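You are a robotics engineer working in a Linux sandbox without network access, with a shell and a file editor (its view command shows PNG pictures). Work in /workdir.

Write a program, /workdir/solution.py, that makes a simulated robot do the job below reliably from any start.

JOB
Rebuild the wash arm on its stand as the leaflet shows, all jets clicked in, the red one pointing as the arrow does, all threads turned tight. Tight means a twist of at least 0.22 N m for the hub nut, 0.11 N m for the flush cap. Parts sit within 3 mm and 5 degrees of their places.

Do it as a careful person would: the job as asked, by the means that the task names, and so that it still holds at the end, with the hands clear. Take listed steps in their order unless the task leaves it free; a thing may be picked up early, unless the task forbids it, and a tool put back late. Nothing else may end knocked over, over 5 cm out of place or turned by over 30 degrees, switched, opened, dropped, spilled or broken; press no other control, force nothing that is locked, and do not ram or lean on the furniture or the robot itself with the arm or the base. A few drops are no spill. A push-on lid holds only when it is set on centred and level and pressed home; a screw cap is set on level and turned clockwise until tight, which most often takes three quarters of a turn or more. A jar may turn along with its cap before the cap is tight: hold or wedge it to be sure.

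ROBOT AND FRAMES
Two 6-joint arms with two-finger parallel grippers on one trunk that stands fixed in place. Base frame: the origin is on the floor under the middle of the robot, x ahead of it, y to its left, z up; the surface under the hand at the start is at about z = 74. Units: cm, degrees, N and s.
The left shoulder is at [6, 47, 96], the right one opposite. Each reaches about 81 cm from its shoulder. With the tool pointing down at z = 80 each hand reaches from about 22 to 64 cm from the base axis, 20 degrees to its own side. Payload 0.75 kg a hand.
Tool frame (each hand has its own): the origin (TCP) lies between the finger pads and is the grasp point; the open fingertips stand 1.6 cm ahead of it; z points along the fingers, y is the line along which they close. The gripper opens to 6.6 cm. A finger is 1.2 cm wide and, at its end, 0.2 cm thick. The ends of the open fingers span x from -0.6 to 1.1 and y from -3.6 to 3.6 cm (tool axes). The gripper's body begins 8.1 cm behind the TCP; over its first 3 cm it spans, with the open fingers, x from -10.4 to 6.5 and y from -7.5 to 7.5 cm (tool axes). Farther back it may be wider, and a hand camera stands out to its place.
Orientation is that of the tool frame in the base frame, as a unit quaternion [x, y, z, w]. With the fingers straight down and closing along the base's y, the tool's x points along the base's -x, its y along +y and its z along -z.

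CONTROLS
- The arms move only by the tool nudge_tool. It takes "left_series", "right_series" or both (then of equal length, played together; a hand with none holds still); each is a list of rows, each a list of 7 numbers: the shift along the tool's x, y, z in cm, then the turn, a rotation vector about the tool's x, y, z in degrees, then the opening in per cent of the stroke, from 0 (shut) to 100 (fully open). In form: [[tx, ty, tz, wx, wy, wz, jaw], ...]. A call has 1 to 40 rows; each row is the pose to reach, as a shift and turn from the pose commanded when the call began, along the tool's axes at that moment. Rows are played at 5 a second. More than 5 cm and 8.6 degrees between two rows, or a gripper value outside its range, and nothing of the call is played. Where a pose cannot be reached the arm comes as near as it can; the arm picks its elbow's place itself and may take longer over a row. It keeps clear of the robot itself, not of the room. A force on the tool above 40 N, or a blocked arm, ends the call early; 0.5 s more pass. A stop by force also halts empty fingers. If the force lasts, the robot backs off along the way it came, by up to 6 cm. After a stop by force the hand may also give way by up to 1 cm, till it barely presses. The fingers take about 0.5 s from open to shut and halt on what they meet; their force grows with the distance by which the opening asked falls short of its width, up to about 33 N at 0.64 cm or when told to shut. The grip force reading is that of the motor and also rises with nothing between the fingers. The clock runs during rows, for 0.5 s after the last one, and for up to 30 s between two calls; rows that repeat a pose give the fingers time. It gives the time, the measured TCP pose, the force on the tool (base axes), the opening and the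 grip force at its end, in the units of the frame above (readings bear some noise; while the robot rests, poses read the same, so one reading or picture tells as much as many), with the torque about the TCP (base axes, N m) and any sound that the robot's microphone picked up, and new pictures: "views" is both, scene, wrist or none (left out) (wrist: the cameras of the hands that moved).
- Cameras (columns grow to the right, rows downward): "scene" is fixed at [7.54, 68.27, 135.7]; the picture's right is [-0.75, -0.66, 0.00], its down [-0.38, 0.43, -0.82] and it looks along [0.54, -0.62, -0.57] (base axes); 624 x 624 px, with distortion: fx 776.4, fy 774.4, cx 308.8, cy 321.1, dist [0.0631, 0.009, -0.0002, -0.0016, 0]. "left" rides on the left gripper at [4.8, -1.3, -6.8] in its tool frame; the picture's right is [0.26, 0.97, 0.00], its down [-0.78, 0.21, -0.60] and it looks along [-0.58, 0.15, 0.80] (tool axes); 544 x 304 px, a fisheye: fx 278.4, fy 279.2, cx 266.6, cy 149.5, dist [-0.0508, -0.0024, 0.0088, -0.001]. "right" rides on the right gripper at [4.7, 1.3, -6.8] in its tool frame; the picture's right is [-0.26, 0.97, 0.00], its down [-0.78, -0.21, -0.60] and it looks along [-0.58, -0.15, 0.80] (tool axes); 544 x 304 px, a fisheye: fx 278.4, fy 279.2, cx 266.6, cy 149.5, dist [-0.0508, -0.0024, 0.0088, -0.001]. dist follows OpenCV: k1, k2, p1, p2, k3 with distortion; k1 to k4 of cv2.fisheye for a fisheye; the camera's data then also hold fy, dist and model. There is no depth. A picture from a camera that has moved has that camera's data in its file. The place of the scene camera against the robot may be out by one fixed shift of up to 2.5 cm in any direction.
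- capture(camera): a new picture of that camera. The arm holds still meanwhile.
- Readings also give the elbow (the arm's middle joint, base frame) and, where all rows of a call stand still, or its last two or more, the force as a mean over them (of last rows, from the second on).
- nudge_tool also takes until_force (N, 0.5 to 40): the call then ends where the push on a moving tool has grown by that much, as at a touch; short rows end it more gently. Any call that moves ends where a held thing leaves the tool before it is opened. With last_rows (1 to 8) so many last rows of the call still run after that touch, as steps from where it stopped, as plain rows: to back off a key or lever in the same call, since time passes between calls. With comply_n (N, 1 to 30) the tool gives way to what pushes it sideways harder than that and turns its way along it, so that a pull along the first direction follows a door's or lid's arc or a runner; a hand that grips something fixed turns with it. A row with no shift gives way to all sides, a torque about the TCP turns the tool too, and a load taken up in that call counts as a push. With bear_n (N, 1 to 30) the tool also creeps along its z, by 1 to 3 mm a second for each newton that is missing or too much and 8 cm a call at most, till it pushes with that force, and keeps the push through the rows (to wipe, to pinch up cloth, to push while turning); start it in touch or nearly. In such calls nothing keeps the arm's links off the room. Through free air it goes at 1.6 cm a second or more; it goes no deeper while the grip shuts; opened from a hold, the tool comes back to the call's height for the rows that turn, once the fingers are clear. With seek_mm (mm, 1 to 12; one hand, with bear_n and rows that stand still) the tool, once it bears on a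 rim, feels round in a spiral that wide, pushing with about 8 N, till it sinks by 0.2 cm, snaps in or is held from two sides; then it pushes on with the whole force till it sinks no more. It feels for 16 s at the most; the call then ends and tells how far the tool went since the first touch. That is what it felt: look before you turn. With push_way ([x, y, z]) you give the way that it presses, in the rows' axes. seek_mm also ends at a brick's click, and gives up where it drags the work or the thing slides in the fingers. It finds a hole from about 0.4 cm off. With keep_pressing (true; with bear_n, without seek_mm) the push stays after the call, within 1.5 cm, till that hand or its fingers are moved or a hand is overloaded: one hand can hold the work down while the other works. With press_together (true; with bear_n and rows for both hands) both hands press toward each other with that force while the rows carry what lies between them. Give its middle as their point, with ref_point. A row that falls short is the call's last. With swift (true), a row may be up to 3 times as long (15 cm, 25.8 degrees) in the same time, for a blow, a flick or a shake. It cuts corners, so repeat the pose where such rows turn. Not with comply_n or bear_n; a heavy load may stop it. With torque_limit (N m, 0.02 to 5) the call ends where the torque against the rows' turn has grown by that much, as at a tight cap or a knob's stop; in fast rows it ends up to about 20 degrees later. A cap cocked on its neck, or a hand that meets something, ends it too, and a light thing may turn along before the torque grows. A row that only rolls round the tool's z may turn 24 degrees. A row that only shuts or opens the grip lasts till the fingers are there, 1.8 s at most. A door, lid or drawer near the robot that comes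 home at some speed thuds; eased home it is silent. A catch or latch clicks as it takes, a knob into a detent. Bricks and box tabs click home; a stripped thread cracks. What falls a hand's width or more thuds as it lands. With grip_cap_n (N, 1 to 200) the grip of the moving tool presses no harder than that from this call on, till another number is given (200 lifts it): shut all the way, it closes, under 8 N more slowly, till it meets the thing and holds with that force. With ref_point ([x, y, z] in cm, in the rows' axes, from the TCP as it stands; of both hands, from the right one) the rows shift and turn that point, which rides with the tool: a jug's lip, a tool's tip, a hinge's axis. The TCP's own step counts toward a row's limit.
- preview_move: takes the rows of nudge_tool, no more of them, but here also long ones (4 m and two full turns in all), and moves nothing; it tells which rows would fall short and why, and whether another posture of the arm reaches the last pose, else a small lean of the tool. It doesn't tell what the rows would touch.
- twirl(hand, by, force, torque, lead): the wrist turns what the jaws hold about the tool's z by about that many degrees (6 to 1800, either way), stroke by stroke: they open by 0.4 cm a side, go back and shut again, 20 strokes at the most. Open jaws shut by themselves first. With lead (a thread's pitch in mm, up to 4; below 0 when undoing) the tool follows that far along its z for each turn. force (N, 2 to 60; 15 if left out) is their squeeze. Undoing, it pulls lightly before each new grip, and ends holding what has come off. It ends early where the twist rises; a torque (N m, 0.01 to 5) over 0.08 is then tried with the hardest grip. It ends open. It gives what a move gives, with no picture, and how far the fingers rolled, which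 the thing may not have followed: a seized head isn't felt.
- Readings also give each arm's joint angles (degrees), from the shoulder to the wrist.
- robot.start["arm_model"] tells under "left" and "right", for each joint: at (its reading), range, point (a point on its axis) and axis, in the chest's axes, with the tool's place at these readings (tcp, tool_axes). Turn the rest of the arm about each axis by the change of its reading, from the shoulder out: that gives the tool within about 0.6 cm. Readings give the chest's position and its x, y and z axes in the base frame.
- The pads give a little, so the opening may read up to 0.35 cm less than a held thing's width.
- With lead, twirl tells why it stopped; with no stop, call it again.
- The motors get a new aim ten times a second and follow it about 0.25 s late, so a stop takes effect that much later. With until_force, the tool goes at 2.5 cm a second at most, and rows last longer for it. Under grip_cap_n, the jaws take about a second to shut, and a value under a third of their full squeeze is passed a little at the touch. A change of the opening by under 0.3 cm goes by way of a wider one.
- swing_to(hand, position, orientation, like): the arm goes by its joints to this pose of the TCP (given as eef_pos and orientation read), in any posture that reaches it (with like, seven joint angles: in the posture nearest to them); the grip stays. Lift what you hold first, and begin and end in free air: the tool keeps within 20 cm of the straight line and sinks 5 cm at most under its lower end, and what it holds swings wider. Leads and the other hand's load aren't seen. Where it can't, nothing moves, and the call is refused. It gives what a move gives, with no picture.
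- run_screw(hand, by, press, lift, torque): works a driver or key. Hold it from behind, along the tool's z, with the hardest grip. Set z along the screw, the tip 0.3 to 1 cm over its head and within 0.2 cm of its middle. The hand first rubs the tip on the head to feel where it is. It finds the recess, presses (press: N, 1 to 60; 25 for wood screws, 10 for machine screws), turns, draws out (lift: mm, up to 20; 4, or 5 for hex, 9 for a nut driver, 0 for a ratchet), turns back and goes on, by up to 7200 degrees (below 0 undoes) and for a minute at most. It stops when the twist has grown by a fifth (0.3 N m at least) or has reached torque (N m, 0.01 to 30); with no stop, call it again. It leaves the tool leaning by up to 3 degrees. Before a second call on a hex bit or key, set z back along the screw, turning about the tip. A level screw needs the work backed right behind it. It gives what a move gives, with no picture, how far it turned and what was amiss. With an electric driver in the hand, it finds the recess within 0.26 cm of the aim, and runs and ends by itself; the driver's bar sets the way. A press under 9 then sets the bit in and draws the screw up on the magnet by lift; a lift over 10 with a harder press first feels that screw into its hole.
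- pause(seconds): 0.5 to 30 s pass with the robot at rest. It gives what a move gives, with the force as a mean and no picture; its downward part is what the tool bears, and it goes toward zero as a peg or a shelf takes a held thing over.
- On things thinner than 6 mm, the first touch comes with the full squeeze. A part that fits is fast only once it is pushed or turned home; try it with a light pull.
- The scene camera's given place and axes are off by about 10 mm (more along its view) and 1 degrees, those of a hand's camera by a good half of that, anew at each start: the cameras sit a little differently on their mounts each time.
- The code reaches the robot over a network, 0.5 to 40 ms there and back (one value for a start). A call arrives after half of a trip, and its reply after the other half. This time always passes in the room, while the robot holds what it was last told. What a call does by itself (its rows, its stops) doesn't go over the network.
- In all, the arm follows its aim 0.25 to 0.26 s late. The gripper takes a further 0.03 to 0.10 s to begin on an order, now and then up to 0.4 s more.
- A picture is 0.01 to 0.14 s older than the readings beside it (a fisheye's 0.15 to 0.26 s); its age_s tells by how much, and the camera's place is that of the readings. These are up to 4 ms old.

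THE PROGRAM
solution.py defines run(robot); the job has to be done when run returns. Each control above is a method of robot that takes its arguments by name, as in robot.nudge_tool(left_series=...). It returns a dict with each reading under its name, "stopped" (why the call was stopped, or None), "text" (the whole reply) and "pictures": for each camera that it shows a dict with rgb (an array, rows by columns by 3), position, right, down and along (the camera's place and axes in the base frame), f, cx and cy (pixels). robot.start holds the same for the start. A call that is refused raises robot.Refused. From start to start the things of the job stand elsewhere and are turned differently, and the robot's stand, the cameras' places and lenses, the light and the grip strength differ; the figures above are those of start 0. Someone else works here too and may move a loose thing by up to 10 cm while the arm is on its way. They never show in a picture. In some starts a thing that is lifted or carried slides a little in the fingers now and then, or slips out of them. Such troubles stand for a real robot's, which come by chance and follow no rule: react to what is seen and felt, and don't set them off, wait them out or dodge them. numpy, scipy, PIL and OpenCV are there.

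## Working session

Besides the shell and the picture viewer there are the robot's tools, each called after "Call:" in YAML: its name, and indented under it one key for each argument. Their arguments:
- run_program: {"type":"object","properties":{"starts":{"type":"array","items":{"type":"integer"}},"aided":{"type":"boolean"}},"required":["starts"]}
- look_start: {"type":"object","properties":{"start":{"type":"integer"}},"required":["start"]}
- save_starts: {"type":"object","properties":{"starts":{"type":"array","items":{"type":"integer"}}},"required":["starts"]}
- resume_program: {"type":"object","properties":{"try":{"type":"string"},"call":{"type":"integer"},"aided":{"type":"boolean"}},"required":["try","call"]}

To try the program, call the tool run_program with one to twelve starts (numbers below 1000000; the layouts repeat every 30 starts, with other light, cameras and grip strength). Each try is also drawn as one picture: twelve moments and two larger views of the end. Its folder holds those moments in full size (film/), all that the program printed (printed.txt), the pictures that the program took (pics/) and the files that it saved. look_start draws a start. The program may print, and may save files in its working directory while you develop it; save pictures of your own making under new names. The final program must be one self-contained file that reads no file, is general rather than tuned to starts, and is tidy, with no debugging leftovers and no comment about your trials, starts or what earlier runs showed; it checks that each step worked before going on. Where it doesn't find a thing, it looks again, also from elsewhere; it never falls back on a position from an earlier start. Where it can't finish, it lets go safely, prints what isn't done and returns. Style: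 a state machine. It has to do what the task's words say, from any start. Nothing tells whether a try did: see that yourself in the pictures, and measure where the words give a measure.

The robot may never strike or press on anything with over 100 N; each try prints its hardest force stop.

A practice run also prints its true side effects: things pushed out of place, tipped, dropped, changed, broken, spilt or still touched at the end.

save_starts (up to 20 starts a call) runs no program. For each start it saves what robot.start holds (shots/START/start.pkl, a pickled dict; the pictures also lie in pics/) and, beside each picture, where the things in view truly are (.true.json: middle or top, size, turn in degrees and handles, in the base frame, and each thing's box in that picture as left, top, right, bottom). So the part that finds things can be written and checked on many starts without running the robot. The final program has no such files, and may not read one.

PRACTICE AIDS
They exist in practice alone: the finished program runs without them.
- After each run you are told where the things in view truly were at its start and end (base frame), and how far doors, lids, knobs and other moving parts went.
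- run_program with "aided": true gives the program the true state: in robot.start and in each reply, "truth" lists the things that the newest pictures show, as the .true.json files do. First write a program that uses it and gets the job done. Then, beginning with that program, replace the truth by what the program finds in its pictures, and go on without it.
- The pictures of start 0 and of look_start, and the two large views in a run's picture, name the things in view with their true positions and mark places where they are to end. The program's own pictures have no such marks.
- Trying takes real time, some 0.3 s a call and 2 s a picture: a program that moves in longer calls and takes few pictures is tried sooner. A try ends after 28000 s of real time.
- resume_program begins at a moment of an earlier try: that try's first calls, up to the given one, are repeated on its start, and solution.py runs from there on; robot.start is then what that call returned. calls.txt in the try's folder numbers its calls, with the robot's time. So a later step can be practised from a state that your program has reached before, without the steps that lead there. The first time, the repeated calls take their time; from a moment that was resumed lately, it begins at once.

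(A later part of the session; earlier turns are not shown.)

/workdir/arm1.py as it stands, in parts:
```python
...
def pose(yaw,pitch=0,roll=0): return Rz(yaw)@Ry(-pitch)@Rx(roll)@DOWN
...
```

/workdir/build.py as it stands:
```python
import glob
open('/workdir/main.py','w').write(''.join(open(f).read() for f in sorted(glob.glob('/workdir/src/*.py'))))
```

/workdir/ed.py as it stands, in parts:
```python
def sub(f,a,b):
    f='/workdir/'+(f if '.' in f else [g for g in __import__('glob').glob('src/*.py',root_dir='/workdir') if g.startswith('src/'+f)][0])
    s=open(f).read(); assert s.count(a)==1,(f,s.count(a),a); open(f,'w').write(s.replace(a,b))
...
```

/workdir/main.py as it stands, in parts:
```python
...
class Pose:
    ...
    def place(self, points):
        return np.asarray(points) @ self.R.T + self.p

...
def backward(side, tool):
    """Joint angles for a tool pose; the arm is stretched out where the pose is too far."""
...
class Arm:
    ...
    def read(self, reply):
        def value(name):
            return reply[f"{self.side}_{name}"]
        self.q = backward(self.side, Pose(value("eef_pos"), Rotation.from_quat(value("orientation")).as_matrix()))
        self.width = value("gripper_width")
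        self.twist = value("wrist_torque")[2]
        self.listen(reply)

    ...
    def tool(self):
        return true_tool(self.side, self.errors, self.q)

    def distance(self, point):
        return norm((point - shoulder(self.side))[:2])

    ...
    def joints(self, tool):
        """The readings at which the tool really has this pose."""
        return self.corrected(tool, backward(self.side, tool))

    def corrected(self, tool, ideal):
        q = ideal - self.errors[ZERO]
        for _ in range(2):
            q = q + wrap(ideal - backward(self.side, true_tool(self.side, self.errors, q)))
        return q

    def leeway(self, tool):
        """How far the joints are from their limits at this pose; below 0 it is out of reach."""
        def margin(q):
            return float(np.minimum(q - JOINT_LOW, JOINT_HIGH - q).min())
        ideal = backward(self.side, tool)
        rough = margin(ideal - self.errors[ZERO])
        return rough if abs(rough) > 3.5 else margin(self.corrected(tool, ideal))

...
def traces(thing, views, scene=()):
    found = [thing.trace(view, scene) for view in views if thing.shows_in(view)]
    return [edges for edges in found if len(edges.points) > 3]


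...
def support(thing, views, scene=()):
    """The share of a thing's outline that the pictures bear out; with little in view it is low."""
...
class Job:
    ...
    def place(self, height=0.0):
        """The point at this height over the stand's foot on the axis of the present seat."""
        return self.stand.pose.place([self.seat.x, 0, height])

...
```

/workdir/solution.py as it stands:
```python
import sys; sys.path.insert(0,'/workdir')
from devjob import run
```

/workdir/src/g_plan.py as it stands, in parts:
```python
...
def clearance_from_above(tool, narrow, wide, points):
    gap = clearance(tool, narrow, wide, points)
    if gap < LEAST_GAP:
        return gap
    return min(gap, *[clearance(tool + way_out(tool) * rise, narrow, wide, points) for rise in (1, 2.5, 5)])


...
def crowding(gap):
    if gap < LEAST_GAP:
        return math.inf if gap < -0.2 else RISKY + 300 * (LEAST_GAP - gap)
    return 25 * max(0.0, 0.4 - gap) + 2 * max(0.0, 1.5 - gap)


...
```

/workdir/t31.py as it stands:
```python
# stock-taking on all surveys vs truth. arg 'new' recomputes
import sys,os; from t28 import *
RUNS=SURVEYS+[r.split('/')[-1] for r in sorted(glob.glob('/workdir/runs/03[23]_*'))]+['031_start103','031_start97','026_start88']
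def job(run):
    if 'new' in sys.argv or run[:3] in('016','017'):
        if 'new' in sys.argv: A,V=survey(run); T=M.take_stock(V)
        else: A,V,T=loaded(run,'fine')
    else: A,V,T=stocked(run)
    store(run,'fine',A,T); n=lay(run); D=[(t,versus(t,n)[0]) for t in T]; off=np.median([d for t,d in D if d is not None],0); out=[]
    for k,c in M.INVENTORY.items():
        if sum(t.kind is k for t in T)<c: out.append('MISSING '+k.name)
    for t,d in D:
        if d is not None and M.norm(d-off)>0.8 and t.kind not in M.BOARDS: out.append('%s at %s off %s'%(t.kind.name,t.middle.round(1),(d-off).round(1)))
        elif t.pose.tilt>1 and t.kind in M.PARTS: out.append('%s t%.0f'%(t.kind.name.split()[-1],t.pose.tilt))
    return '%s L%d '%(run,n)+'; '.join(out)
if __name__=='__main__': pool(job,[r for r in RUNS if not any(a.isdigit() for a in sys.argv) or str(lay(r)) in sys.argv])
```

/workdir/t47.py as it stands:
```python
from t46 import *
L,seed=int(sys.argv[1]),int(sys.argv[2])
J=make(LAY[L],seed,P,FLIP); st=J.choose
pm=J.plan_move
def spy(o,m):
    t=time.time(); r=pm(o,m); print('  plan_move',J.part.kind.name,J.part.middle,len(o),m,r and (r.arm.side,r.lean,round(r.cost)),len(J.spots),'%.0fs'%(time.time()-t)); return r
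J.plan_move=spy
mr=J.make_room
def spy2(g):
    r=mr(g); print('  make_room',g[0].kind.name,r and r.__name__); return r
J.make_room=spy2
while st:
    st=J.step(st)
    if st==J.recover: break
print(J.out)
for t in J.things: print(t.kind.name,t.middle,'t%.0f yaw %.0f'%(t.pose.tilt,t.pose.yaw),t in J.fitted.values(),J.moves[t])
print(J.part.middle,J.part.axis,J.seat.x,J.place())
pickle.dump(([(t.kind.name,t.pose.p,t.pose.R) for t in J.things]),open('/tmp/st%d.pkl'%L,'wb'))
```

```bash
cd /workdir && export OMP_NUM_THREADS=1 OPENBLAS_NUM_THREADS=1; timeout 400 python3 t47.py 2 2 2>&1 | tail -30 | cut -c1-200
```

```text
  plan_move bearing bush [34.66  0.02 75.42] 14 1000.0 ('left', np.float64(0.0), 2) 14 5s
  plan_move flush cap [ 61.62 -19.1   75.02] 14 1000.0 ('right', np.float64(-15.0), 8) 37 2s
  plan_move spray jet [ 64.84 -23.69  74.76] 14 1000.0 ('right', np.float64(105.0), 12) 90 9s
  plan_move spray jet [ 24.72 -12.4   74.76] 14 1000.0 None 90 9s
  plan_move spray jet [ 24.72 -12.4   74.76] 13 1000.0 None 90 9s
  plan_move spray jet [ 24.72 -12.4   74.76] 2 1000.0 ('right', np.float64(42.5), 15) 28 1s
  make_room stand drag
  plan_move spray jet [ 24.72 -12.4   74.76] 14 1000.0 ('right', np.float64(-90.0), 5) 90 9s
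  plan_move spray jet [ 34.   -30.    74.76] 14 1000.0 ('right', np.float64(-50.0), 12) 27 0s
['bush>[28.  6.]', 'drag [-16.   2.]', 'cap>[30.  9.]', 'SHOVE spray jet [ 36. -21.]', 'SHOVE spray jet [ 65. -24.]', 'DROP spray jet [ 25. -12.] t90', 'drag [10.  1.]', 'jet>[ 33. -31.]t90', 'jet>[ 3
stand [44.11 -1.7  78.63] t0 yaw -140 False 0
arm board [56.44 18.81 74.56] t0 yaw -0 False 0
jet board [ 51.05 -41.27  74.84] t0 yaw -0 False 0
wash arm [44.11 -1.7  79.9 ] t0 yaw -140 True 0
hub nut [44.11 -1.7  82.87] t0 yaw -140 True 0
thrust washer [44.11 -1.7  81.48] t0 yaw -140 True 0
flush cap [55.01  7.59 81.14] t0 yaw -140 True 0
flush cap [ 33.21 -10.98  81.14] t0 yaw -140 True 0
spray jet [38.4  -6.56 80.74] t0 yaw -140 True 0
spray jet [47.54  1.22 80.74] t0 yaw -140 True 0
spray jet [49.82  3.17 80.73] t0 yaw -140 True 0
spray jet [52.11  5.11 80.73] t0 yaw -140 True 0
spray jet [40.69 -4.62 80.74] t0 yaw -140 True 0
drive jet [36.12 -8.51 80.71] t0 yaw -140 True 0
bearing bush [44.11 -1.7  78.88] t0 yaw -140 True 0
[36.12 -8.51 80.71] [-0.  0.  1.] 10.5 [36.12 -8.51 74.07]
```

```bash
cd /workdir && python3 build.py && cat > lint.py <<'EOF'
import ast,sys,re,collections
src=open('main.py').read()
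tree=ast.parse(src)
names=collections.Counter(re.findall(r'[A-Za-z_][A-Za-z_0-9]*',src))
for node in ast.walk(tree):
    if isinstance(node,(ast.FunctionDef,ast.ClassDef)) and names[node.name]<2 and not node.name.startswith('__'): print('unused def',node.name)
for node in tree.body:
    if isinstance(node,ast.Assign):
        for t in ast.walk(node.targets[0]):
            if isinstance(t,ast.Name) and names[t.id]<2: print('unused const',t.id)
    if isinstance(node,(ast.Import,ast.ImportFrom)):
        for a in node.names:
            if names[(a.asname or a.name)]<2: print('unused import',a.name)
for fn in ast.walk(tree):
    if isinstance(fn,ast.FunctionDef):
        stores={n.id for n in ast.walk(fn) if isinstance(n,ast.Name) and isinstance(n.ctx,ast.Store)}
        loads={n.id for n in ast.walk(fn) if isinstance(n,ast.Name) and isinstance(n.ctx,ast.Load)}
        args={a.arg for a in fn.args.args}-{'self'}
        for s in (stores|args)-loads-{'_'}: print('unused local',fn.name,s)
attrs=collections.Counter(n.attr for n in ast.walk(tree) if isinstance(n,ast.Attribute) and isinstance(n.ctx,ast.Load))
for n in ast.walk(tree):
    if isinstance(n,ast.Attribute) and isinstance(n.ctx,ast.Store) and not attrs[n.attr]: print('unused attr',n.attr,n.lineno)
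print('long lines',[(i+1,len(l)) for i,l in enumerate(src.splitlines()) if len(l)>125])
print('prints',[(i+1) for i,l in enumerate(src.splitlines()) if 'print(' in l or 'open(' in l])
EOF
python3 lint.py
```

```text
unused local corrected tool
unused local hides eye
long lines [(1325, 127), (1547, 127), (2074, 126), (2115, 127)]
prints [1641, 1661, 1681, 1762, 1768, 2059, 2209]
```

```bash
cd /workdir && cat src/b_camera.py src/d_shapes.py
```

```text
# ---------------------------------------------------------------- fingers and pictures

FINGERTIP, PAD_MIDDLE = 1.57, 0.35
# Sections of a finger: distance behind the tip, from x, to x, from y, to y (beyond half the opening).
FINGER = np.array([(0.0, -0.10, 0.87, 0.00, 0.17), (4.2, -1.55, 1.75, 0.42, 1.98),
                   (5.1, -1.90, 2.10, 0.45, 3.55), (6.5, -2.00, 2.10, 0.50, 3.80),
                   (9.7, -2.00, 2.00, 0.00, 3.00)])


def finger_corners(width, sign, behind):
    """The four corners of a finger's sections, in the tool's frame."""
    x0, x1, y0, y1 = (np.interp(behind, FINGER[:, 0], FINGER[:, k]) for k in range(1, 5))
    z = FINGERTIP - np.asarray(behind, float)
    return np.stack([np.stack([x, sign * (width / 2 + y), z], -1) for x in (x0, x1) for y in (y0, y1)], -2)


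class Lens:
    """A fisheye lens."""

    def __init__(self, picture):
        self.f = np.array([picture["f"], picture["fy"]])
        self.centre = np.array([picture["cx"], picture["cy"]])
        self.series = np.r_[picture["dist"][3::-1], 1.0]

    def pixels(self, points):
        r = np.hypot(points[..., 0], points[..., 1]) + 1e-12
        t = np.arctan2(r, points[..., 2])
        t2, (a, b, c, d, _) = t * t, self.series
        scale = t * (1 + t2 * (d + t2 * (c + t2 * (b + t2 * a)))) / r
        return points[..., :2] * scale[..., None] * self.f + self.centre

    def rays(self, pixels):
        xy = (np.asarray(pixels, float) - self.centre) / self.f
        r = np.hypot(xy[..., 0], xy[..., 1]) + 1e-12
        t = r
        for _ in range(8):
            t = r / np.polyval(self.series, t * t)
        return np.concatenate([xy * (np.sin(t) / r)[..., None], np.cos(t)[..., None]], -1)


def fill_hull(mask, pixels, value=1):
    hull = cv2.convexHull(np.round(np.clip(pixels, -2000, 2000) * 8).astype(np.int32))
    cv2.fillConvexPoly(mask, hull, value, cv2.LINE_8, 3)


def grow(mask, by):
    disc = cv2.getStructuringElement(cv2.MORPH_ELLIPSE, (2 * by + 1, 2 * by + 1))
    return cv2.dilate(mask.astype(np.uint8), disc) > 0


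def sample(image, pixels, how=cv2.INTER_LINEAR):
    """The image's values at an array of pixels of shape (rows, columns, 2)."""
    return cv2.remap(image, pixels.astype(np.float32), None, how, borderMode=cv2.BORDER_REPLICATE)


def within(mask, pixels):
    """Whether each pixel lies on the mask; those off the picture don't."""
    u = np.round(pixels).astype(int)
    on = (u >= 0).all(-1) & (u[..., 0] < mask.shape[1]) & (u[..., 1] < mask.shape[0])
    u[~on] = 0
    return on & mask[u[..., 1], u[..., 0]]


def ramp(values, low, high):
    return np.clip((values - low) / (high - low), 0, 1)


# A colour's direction in the plane of (red - green, green - blue), and the strengths between which it sets in.
COLOURS = {"blue": (-0.45, -0.89, 0.28, 0.37), "navy": (-0.45, -0.89, 0.08, 0.14), "green": (-0.83, 0.55, 0.15, 0.3),
           "red": (1.0, 0.02, 0.18, 0.34), "yellow": (0.32, 0.95, 0.18, 0.36)}


class View:
    """A hand camera's picture, with the joint readings that it was taken at."""

    def __init__(self, arm, picture):
        self.arm, self.width, self.lens = arm, arm.width, Lens(picture)
        self.rgb, self.masks = picture["rgb"].astype(np.float32), {}
        u, _, v = np.linalg.svd(np.array([picture["right"], picture["down"], picture["along"]]).T)
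        self.q = backward(arm.side, Pose(picture["position"], u @ v) @ camera_mount(arm.side).inverse())
        some = self.rgb[::6, ::6].reshape(-1, 3)
        greys = some[(some.min(1) > 60) & (some.max(1) < 230) & (np.ptp(some, axis=1) < 0.23 * some.max(1))]
        self.greys = greys / greys.mean(1)[:, None]
        arm.greys = np.r_[arm.greys, self.greys[::20]]
        self.refresh()

    def camera(self, errors):
        return true_tool(self.arm.side, errors, self.q) @ camera_mount(self.arm.side, errors)

    def refresh(self):
        """Works out the camera's pose and the free part of the picture from the arm's calibration."""
        mount = camera_mount(self.arm.side, self.arm.errors)
        self.tool = true_tool(self.arm.side, self.arm.errors, self.q)
        self.eye = self.tool @ mount
        fingers = np.zeros(self.rgb.shape[:2], np.uint8)
        for sign in (1, -1):
            corners = finger_corners(self.width, sign, np.arange(0, 9.7, 0.6))
            corners = np.concatenate([corners, (corners[:, :2] + corners[:, 2:]) / 2], 1)
            sections = self.lens.pixels(mount.local(corners))
            for a, b in zip(sections, sections[1:]):
                fill_hull(fingers, np.r_[a, b])
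        rows, columns = np.indices(fingers.shape)
        radius = np.hypot(columns - self.lens.centre[0], rows - self.lens.centre[1]) / self.lens.f[0]
        self.free = ~grow(fingers, 3) & (radius < 0.96)
        self.free[:3] = self.free[-3:] = self.free[:, :3] = self.free[:, -3:] = False

    def pixels(self, points):
        return self.lens.pixels(self.eye.local(points))

    def rays(self, pixels):
        return self.lens.rays(pixels) @ self.eye.R.T

    def sees(self, points):
        return within(self.free, self.pixels(points))

    def slopes(self):
        """How the camera shifts and turns with each of the arm's errors."""
        moved = [self.camera(self.arm.errors + 0.01 * e) for e in np.eye(len(ERROR_SPREAD))]
        return np.array([np.r_[m.p - self.eye.p, turn_of(m.R @ self.eye.R.T)] for m in moved]).T / 0.01

    def mask(self, colour):
        """How surely each pixel has this colour, from 0 to 1."""
        if colour not in self.masks:
            self.masks[colour] = (self.darkness() if colour == "dark" else self.tint(colour)).astype(np.float32)
        return self.masks[colour]

    def balanced(self):
        """The smoothed picture without its colour cast; where it shows little grey, the camera's other pictures tell."""
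        cast = np.median(np.vstack([self.greys, np.tile(np.median(self.arm.greys, 0), (400, 1))]), 0)
        return cv2.GaussianBlur(self.rgb, (0, 0), 0.6) / cast.astype(np.float32)

    def tint(self, colour):
        r, g, b = cv2.split(self.balanced())
        level = np.maximum(np.maximum(r, g), b) + 10
        u, v, low, high = COLOURS[colour]
        along, across = (u * (r - g) + v * (g - b)) / level, (v * (r - g) - u * (g - b)) / level
        return ramp(along, low, high) * (abs(across) < 0.05 + 0.35 * along)

    def darkness(self):
        """Small patches that are much darker than what lies round them, and have no colour."""
        smooth = self.balanced()
        level = smooth.max(2)
        size = int(4.0 * self.lens.f[0] / max(self.eye.p[2] - TABLE - 2, 8)) | 1
        ground = cv2.morphologyEx(level, cv2.MORPH_CLOSE, np.ones((size, size), np.uint8))
        ground = np.minimum(np.maximum(ground, 80), 170)
        return ramp(1 - level / ground, 0.15, 0.35) * (level - smooth.min(2) < 8 + 0.17 * level)


# ---------------------------------------------------------------- shapes of the things

def circle(count, start=0.0):
    a = start + (np.arange(count) + 0.5) * 2 * np.pi / count
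    return np.c_[np.cos(a), np.sin(a), 0 * a]


def spaced(a, b, step):
    """Points on the line from a to b, each in the middle of its share."""
    count = max(2, int(round(norm(np.subtract(b, a)) / step)))
    return np.linspace(a, b, 2 * count + 1)[1::2]


class Shape:
    """A solid in a frame of its own, within the box from low to high.

    outline(eye) gives points on the edges that show from there, their tangents, their outward
    directions and their weights: 1 on the silhouette, CREASE on an edge between two visible faces.
    """

    CREASE = 0.5

    def crossing(self, points, eye):
        """Which lines of sight cross the box, and from what depth to what depth."""
        points, eye = self.frame.local(points), self.frame.local(eye)
        way = (eye - points) / np.linalg.norm(eye - points, axis=1)[:, None] + 1e-9
        a, b = (self.low - points) / way, (self.high - points) / way
        near, far = np.maximum(np.minimum(a, b).max(1), 0.06), np.maximum(a, b).min(1)
        return near < far, points + way * near[:, None], points + way * far[:, None]

    def hides(self, points, eye):
        hit, near, far = self.crossing(points, eye)
        if hit.any():
            hit[hit] = self.inside(np.linspace(near[hit], far[hit], 14)).any(0)
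        return hit


class Block(Shape):
    """A box; its edges are used up to the given distance from the corners."""

    def __init__(self, low, high, rounded=0.0):
        self.frame = Pose()
        self.corners = np.array([np.minimum(low, high), np.maximum(low, high)], float)
        self.low, self.high = self.corners[0] + 0.04, self.corners[1] - 0.04
        self.hulls = [np.array([[self.corners[i, 0], self.corners[j, 1], self.corners[k, 2]]
                                for i, j, k in np.ndindex(2, 2, 2)])]
        edges = []
        for axis, i, j in np.ndindex(2 if rounded else 3, 2, 2):
            along, first, second = np.roll(np.eye(3), -axis, 0)
            base = self.corners[i] * first + self.corners[j] * second
            ends = base + self.corners * along + np.outer([rounded, -rounded], along)
            edges += [(p, along, first * (2 * i - 1), second * (2 * j - 1))
                      for p in spaced(*ends, 0.35 + norm(ends[1] - ends[0]) / 40)]
        self.points, self.tangents, self.first, self.second = np.array(edges).transpose(1, 0, 2)
        x, y, z = (np.linspace(a, b, 2 + int((b - a) / 0.45)) for a, b in self.corners.T)
        self.cloud = np.r_[np.stack(np.meshgrid(x, y, z[-1]), -1).reshape(-1, 3), self.hulls[0]]

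    def hides(self, points, eye):
        return self.crossing(points, eye)[0]

    def outline(self, eye):
        a, b = (((eye - self.points) * face).sum(1) > 0 for face in (self.first, self.second))
        return self.points, self.tangents, self.first + self.second, (a ^ b) + self.CREASE * (a & b)


class Lathe(Shape):
    """A solid of revolution; its profile (r, z) runs counter-clockwise round its section."""

    CELL = 0.02

    def __init__(self, profile, at=(0, 0, 0), axis=Z):
        self.frame, self.profile = Pose(at, swing(Z, axis)), np.array(profile, float)
        radius, height = self.profile.max(0)
        self.low, self.high = np.array([-radius, -radius, 0]), np.array([radius, radius, height])
        self.count = int(12 + 12 * radius)
        self.steps = np.roll(self.profile, -1, 0) - self.profile
        self.normals = self.steps[:, ::-1] * [1, -1] / np.linalg.norm(self.steps, axis=1)[:, None]
        section = np.zeros((int(height / self.CELL) + 12, int(radius / self.CELL) + 6), np.uint8)
        cv2.fillPoly(section, [np.round(self.profile / self.CELL).astype(np.int32) + [0, 5]], 1)
        self.section = cv2.erode(section, np.ones((5, 5), np.uint8)) > 0
        walls = [(a, a + step) for a, step in zip(self.profile, self.steps) if step[1] > 0]
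        self.hulls = [self.frame.place(np.vstack([circle(20) * r + Z * z for r, z in wall])) for wall in walls]
        self.cloud = self.frame.place(np.vstack([circle(int(4 + 16 * r)) * r + Z * z for a, b in walls
                                                 for r, z in np.linspace(a, b, 2 + int((b - a)[1] / 0.45))]))
        self.flanks = np.array([(*p, *step, *n) for a, step, n in zip(self.profile, self.steps, self.normals)
                                if n[0] > 0.1 and norm(step) > 0.25 for p in spaced(a, a + step, 0.25)]
                               ).reshape(-1, 6)

    def inside(self, points):
        rows = np.clip(points[..., 2] / self.CELL + 5.5, 0, self.section.shape[0] - 1)
        columns = np.minimum(np.hypot(points[..., 0], points[..., 1]) / self.CELL + 0.5, self.section.shape[1] - 1)
        return self.section[rows.astype(int), columns.astype(int)]

    def outline(self, eye):
        eye = self.frame.local(eye)
        reach, toward = math.hypot(eye[0], eye[1]) + 1e-9, math.atan2(eye[1], eye[0])
        out = circle(self.count, toward)

        def revolve(rz):
            return rz[:, 0, None, None] * out + rz[:, 1, None, None] * Z
        before = np.roll(self.normals, 1, 0)
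        rims, first, second = revolve(self.profile), revolve(before), revolve(self.normals)
        a, b = (((eye - rims) * face).sum(-1) > 0 for face in (first, second))
        sharp = ((before * self.normals).sum(1) < 0.5)[:, None]
        weights = ((a ^ b) + self.CREASE * (a & b & sharp)) * (self.profile[:, :1] > 0)
        parts = [(rims.reshape(-1, 3), np.tile(out[:, [1, 0, 2]] * [-1, 1, 0], (len(rims), 1)),
                  (first + second).reshape(-1, 3), weights.ravel())]
        r, z, dr, dz, nr, nz = self.flanks.T[:, :, None]
        cosine = (r - nz * (eye[2] - z) / nr) / reach
        for sign in (1, -1):
            angle = toward + sign * np.arccos(np.clip(cosine, -1, 1))
            u = np.cos(angle) * X + np.sin(angle) * Y
            parts.append((u * r + Z * z, u * dr + Z * dz, u * nr + Z * nz, 1.0 * (abs(cosine[:, 0]) < 1)))
        points, tangents, outward, weights = (np.concatenate(column) for column in zip(*parts))
        return self.frame.place(points), tangents @ self.frame.R.T, outward @ self.frame.R.T, weights


class Mouth(Shape):
    """The rim of a round hole in a face that looks up."""

    def __init__(self, at, radius):
        self.at, self.radius, self.hulls, self.cloud = np.array(at, float), radius, [], np.zeros((0, 3))

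    def hides(self, points, eye):
        return np.zeros(len(points), bool)

    def outline(self, eye):
        out = circle(20)
        return self.at + out * self.radius, np.cross(Z, out), out, np.full(len(out), 1.0 * (eye[2] > self.at[2]))


class Kind(Shape):
    """A sort of thing: its shapes, with the origin in the middle of its underside, and its colour."""

    def __init__(self, name, colour, *shapes):
        self.name, self.colour, self.shapes, self.frame = name, colour, shapes, Pose()
        self.cloud = np.vstack([shape.cloud for shape in shapes])
        self.low, self.high = self.cloud.min(0), self.cloud.max(0)
        self.height, self.radius = self.high[2], shapes[0].high[0]
        self.middle = Z * self.height / 2

    def hides(self, points, eye):
        hit = self.crossing(points, eye)[0]
        if hit.any():
            hit[hit] = np.any([shape.hides(points[hit], eye) for shape in self.shapes], 0)
        return hit

    def outline(self, eye):
        columns = [np.concatenate(column) for column in zip(*[shape.outline(eye) for shape in self.shapes])]
        shown = columns[3] > 0
        shown[shown] = ~self.hides(columns[0][shown], eye)
        return [column[shown] for column in columns]


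def tube(inner, outer, height, at=(0, 0, 0), axis=Z):
    return Lathe([(inner, 0), (outer, 0), (outer, height), (inner, height)], at, axis)


BAR_TOP, HUB_TOP, STUD_TOP, STUD_X, HOLE_X = 1.73, 2.72, 3.3, 14.32, (-10.5, -7.5, -4.5, 4.5, 7.5, 10.5)
ARROW = np.array([12.1, 0.0, BAR_TOP])
PLATE_TOP, COLLAR_TOP, CRADLE_TOP, LUG_TOP, SPINDLE_TOP = 0.92, 3.09, 3.98, 4.94, 9.13
BOARD_TOP, STEM = 0.63, 0.77

JET = Kind("spray jet", "blue",
           Lathe([(0, 0), (0.4, 0), (0.4, STEM), (0.77, STEM), (0.77, 2.01), (0.38, 2.74), (0, 2.74)]))
DRIVE_JET = Kind("drive jet", "red",
                 Lathe([(0, 0), (0.4, 0), (0.4, STEM), (0.77, STEM), (0.77, 2.06), (0.39, 2.36), (0, 2.36)]),
                 tube(0, 0.3, 1.62, Z * 1.87, turn(X * 70) @ Z))
CAP = Kind("flush cap", "dark", Lathe([(0, 0), (1.31, 0), (1.31, 1.56), (1.19, 2.05), (0, 2.05)]))
NUT = Kind("hub nut", "yellow", Lathe([(0, 0), (1.62, 0), (1.62, 1.67), (1.57, 1.91), (0, 1.91)]))
WASHER = Kind("thrust washer", "yellow", tube(0.6, 1.52, 0.73))
BUSH = Kind("bearing bush", None,
            Lathe([(0.48, 0), (1.58, 0), (1.58, 0.82), (0.78, 0.82), (0.78, 2.91), (0.48, 2.91)]))
WASH_ARM = Kind("wash arm", None,
                tube(0.82, 2.17, HUB_TOP),
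                *[Block((s * 1.4, -1.6, 0), (s * 16, 1.6, BAR_TOP)) for s in (1, -1)],
                *[tube(0, 0.55, STUD_TOP - BAR_TOP, (s * STUD_X, 0, BAR_TOP)) for s in (1, -1)],
                *[Mouth((x, 0, BAR_TOP), 0.45) for x in HOLE_X])
STAND = Kind("stand", "navy",
             Block((-10.98, -4.46, 0), (10.98, 4.46, PLATE_TOP)),
             tube(0, 1.96, COLLAR_TOP - PLATE_TOP, Z * PLATE_TOP),
             tube(0, 0.46, SPINDLE_TOP - COLLAR_TOP, Z * COLLAR_TOP),
             *[Block((s * 8.46, -2.28, PLATE_TOP), (s * 9.59, 2.28, CRADLE_TOP)) for s in (1, -1)],
             *[Block((s * 8.46, t * 1.73, CRADLE_TOP), (s * 9.59, t * 2.28, LUG_TOP))
               for s in (1, -1) for t in (1, -1)])
ARM_BOARD = Kind("arm board", "green",
                 Block((-16.5, -9, 0), (16.5, 9, BOARD_TOP), 1.5),
                 *[Block((s * 8.57, -7.97, BOARD_TOP), (s * 9.43, -2.05, 1.16)) for s in (1, -1)])
JET_BOARD = Kind("jet board", None,
                 Block((-10.5, -9, 0), (10.5, 9, BOARD_TOP), 1.5),
                 *[tube(0.5, 0.86, 1.06, (x, y, BOARD_TOP)) for x in (-7, -1.5) for y in (-5.5, 0, 5.5)])
BOARDS = (ARM_BOARD, JET_BOARD)
PARTS = (JET, DRIVE_JET, CAP, NUT, WASHER, BUSH)
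```

```bash
cd /workdir && for n in 1325 1547 2074 2115; do sed -n "${n}p" main.py; done; sed -n '1641p;1661p;1681p' main.py; cat ed.py
```

```text
    return all(support(thing, [edges.view], scene) > 0.18 for edges in traces(thing, views, scene) if edges.weights.sum() > 60)
            best = min(best, (cost + crowding(clearance_from_above(tool, 0, 0, points)), arm, R), key=lambda option: option[0])
        return 0.3 * part.pose.tilt + max(arm.distance(part.middle), 50) + 20 * self.setbacks[part] - 60 * (part is self.part)
            self.ground = np.r_[self.ground, grasp.tool.place(list(itertools.product([0], range(-6, 7, 3), range(-15, 4, 3))))]
def footprint(pose, length, width):
    plate, bar = footprint(stand.pose, 11, 4.5), footprint(stand.pose, 16, 1.6)
    outline = footprint(base.pose, *((11, 4.5) if slides else (16, 2.2)))
def sub(f,a,b):
    f='/workdir/'+(f if '.' in f else [g for g in __import__('glob').glob('src/*.py',root_dir='/workdir') if g.startswith('src/'+f)][0])
    s=open(f).read(); assert s.count(a)==1,(f,s.count(a),a); open(f,'w').write(s.replace(a,b))
def between(f,a,b,new):
    """replace from a up to (not including) b"""
    f='/workdir/'+(f if '.' in f else [g for g in __import__('glob').glob('src/*.py',root_dir='/workdir') if g.startswith('src/'+f)][0])
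    s=open(f).read(); assert s.count(a)==1,(f,s.count(a),a); i=s.index(a); j=s.index(b,i+1) if b else len(s); open(f,'w').write(s[:i]+new+s[j:])
```

```bash
cd /workdir && grep -ln "def stood_still" src/*.py; grep -ln "def plan_press" src/*.py; python3 - <<'EOF'
from ed import sub
import glob
def any_sub(a,b):
    fs=[f for f in glob.glob('/workdir/src/*.py') if a in open(f).read()]
    assert len(fs)==1,(a,fs)
    sub(fs[0].replace('/workdir/',''),a,b)
any_sub("    return all(support(thing, [edges.view], scene) > 0.18 for edges in traces(thing, views, scene) if edges.weights.sum() > 60)",
"    return all(support(thing, [edges.view], scene) > 0.18\n               for edges in traces(thing, views, scene) if edges.weights.sum() > 60)")
any_sub("            best = min(best, (cost + crowding(clearance_from_above(tool, 0, 0, points)), arm, R), key=lambda option: option[0])",
"            cost += crowding(clearance_from_above(tool, 0, 0, points))\n            best = min(best, (cost, arm, R), key=lambda option: option[0])")
any_sub("        return 0.3 * part.pose.tilt + max(arm.distance(part.middle), 50) + 20 * self.setbacks[part] - 60 * (part is self.part)",
"        return (0.3 * part.pose.tilt + max(arm.distance(part.middle), 50)\n                + 20 * self.setbacks[part] - 60 * (part is self.part))")
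any_sub("            self.ground = np.r_[self.ground, grasp.tool.place(list(itertools.product([0], range(-6, 7, 3), range(-15, 4, 3))))]",
"            hand = grasp.tool.place(list(itertools.product([0], range(-6, 7, 3), range(-15, 4, 3))))\n            self.ground = np.r_[self.ground, hand]")
any_sub("        return self.corrected(tool, backward(self.side, tool))\n\n    def corrected(self, tool, ideal):","        return self.corrected(backward(self.side, tool))\n\n    def corrected(self, ideal):")
any_sub("margin(self.corrected(tool, ideal))","margin(self.corrected(ideal))")
EOF
grep -n "corrected" src/*.py devjob.py t46.py; sed -n '/^def plan_press/,/^def /p' src/g_plan.py | head -40
```

```text
src/f_find.py
src/g_plan.py
src/c_arm.py:64:        return self.corrected(backward(self.side, tool))
src/c_arm.py:66:    def corrected(self, ideal):
src/c_arm.py:78:        return rough if abs(rough) > 3.5 else margin(self.corrected(ideal))
def plan_press(arms, point, others):
    """An arm and its tool's axes for pressing on a point with the shut fingertips."""
    best, points = (math.inf, arms[0], DOWN), cloud_of(others)
    for arm, lean, yaw in itertools.product(arms, range(-10, 31, 5), range(-90, 91, 30)):
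        R = turn(Z * arm.bearing(point)) @ turn(-Y * lean) @ turn(Z * yaw) @ DOWN
        tool = Pose(point - R @ [PAD_MIDDLE, 0, FINGERTIP], R)
        cost = abs(lean) + abs(yaw) / 30 + strain(arm, tool, 4)
        if cost < best[0]:
            cost += crowding(clearance_from_above(tool, 0, 0, points))
            best = min(best, (cost, arm, R), key=lambda option: option[0])
    return best[1:]


def free_spots(arms, taken_points, near, farther=0.0):
```

```bash
cd /workdir && python3 build.py && python3 lint.py && cp main.py solution.py && cp main.py old040.py && python3 -c "import solution; print('ok')" && export OMP_NUM_THREADS=1 OPENBLAS_NUM_THREADS=1 && timeout 200 python3 t46.py 1 5 2>&1 | tail -3 | cut -c1-300; pgrep -af python
```

```text
unused local hides eye
long lines []
prints [1643, 1663, 1683, 1764, 1770, 2061, 2213]
ok
    pool(job,[(R[n],s) for s in seeds for n in (L or range(30))])
                                ^^^^^
TypeError: 'int' object is not iterable
```

```bash
cd /workdir && export OMP_NUM_THREADS=1 OPENBLAS_NUM_THREADS=1 && timeout 200 python3 t46.py "[0]" 5 2>&1 | tail -3 | cut -c1-300; pgrep -af t46
```

```text
ok L5 s0 032_start125 picks 20 cpu 59 
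```

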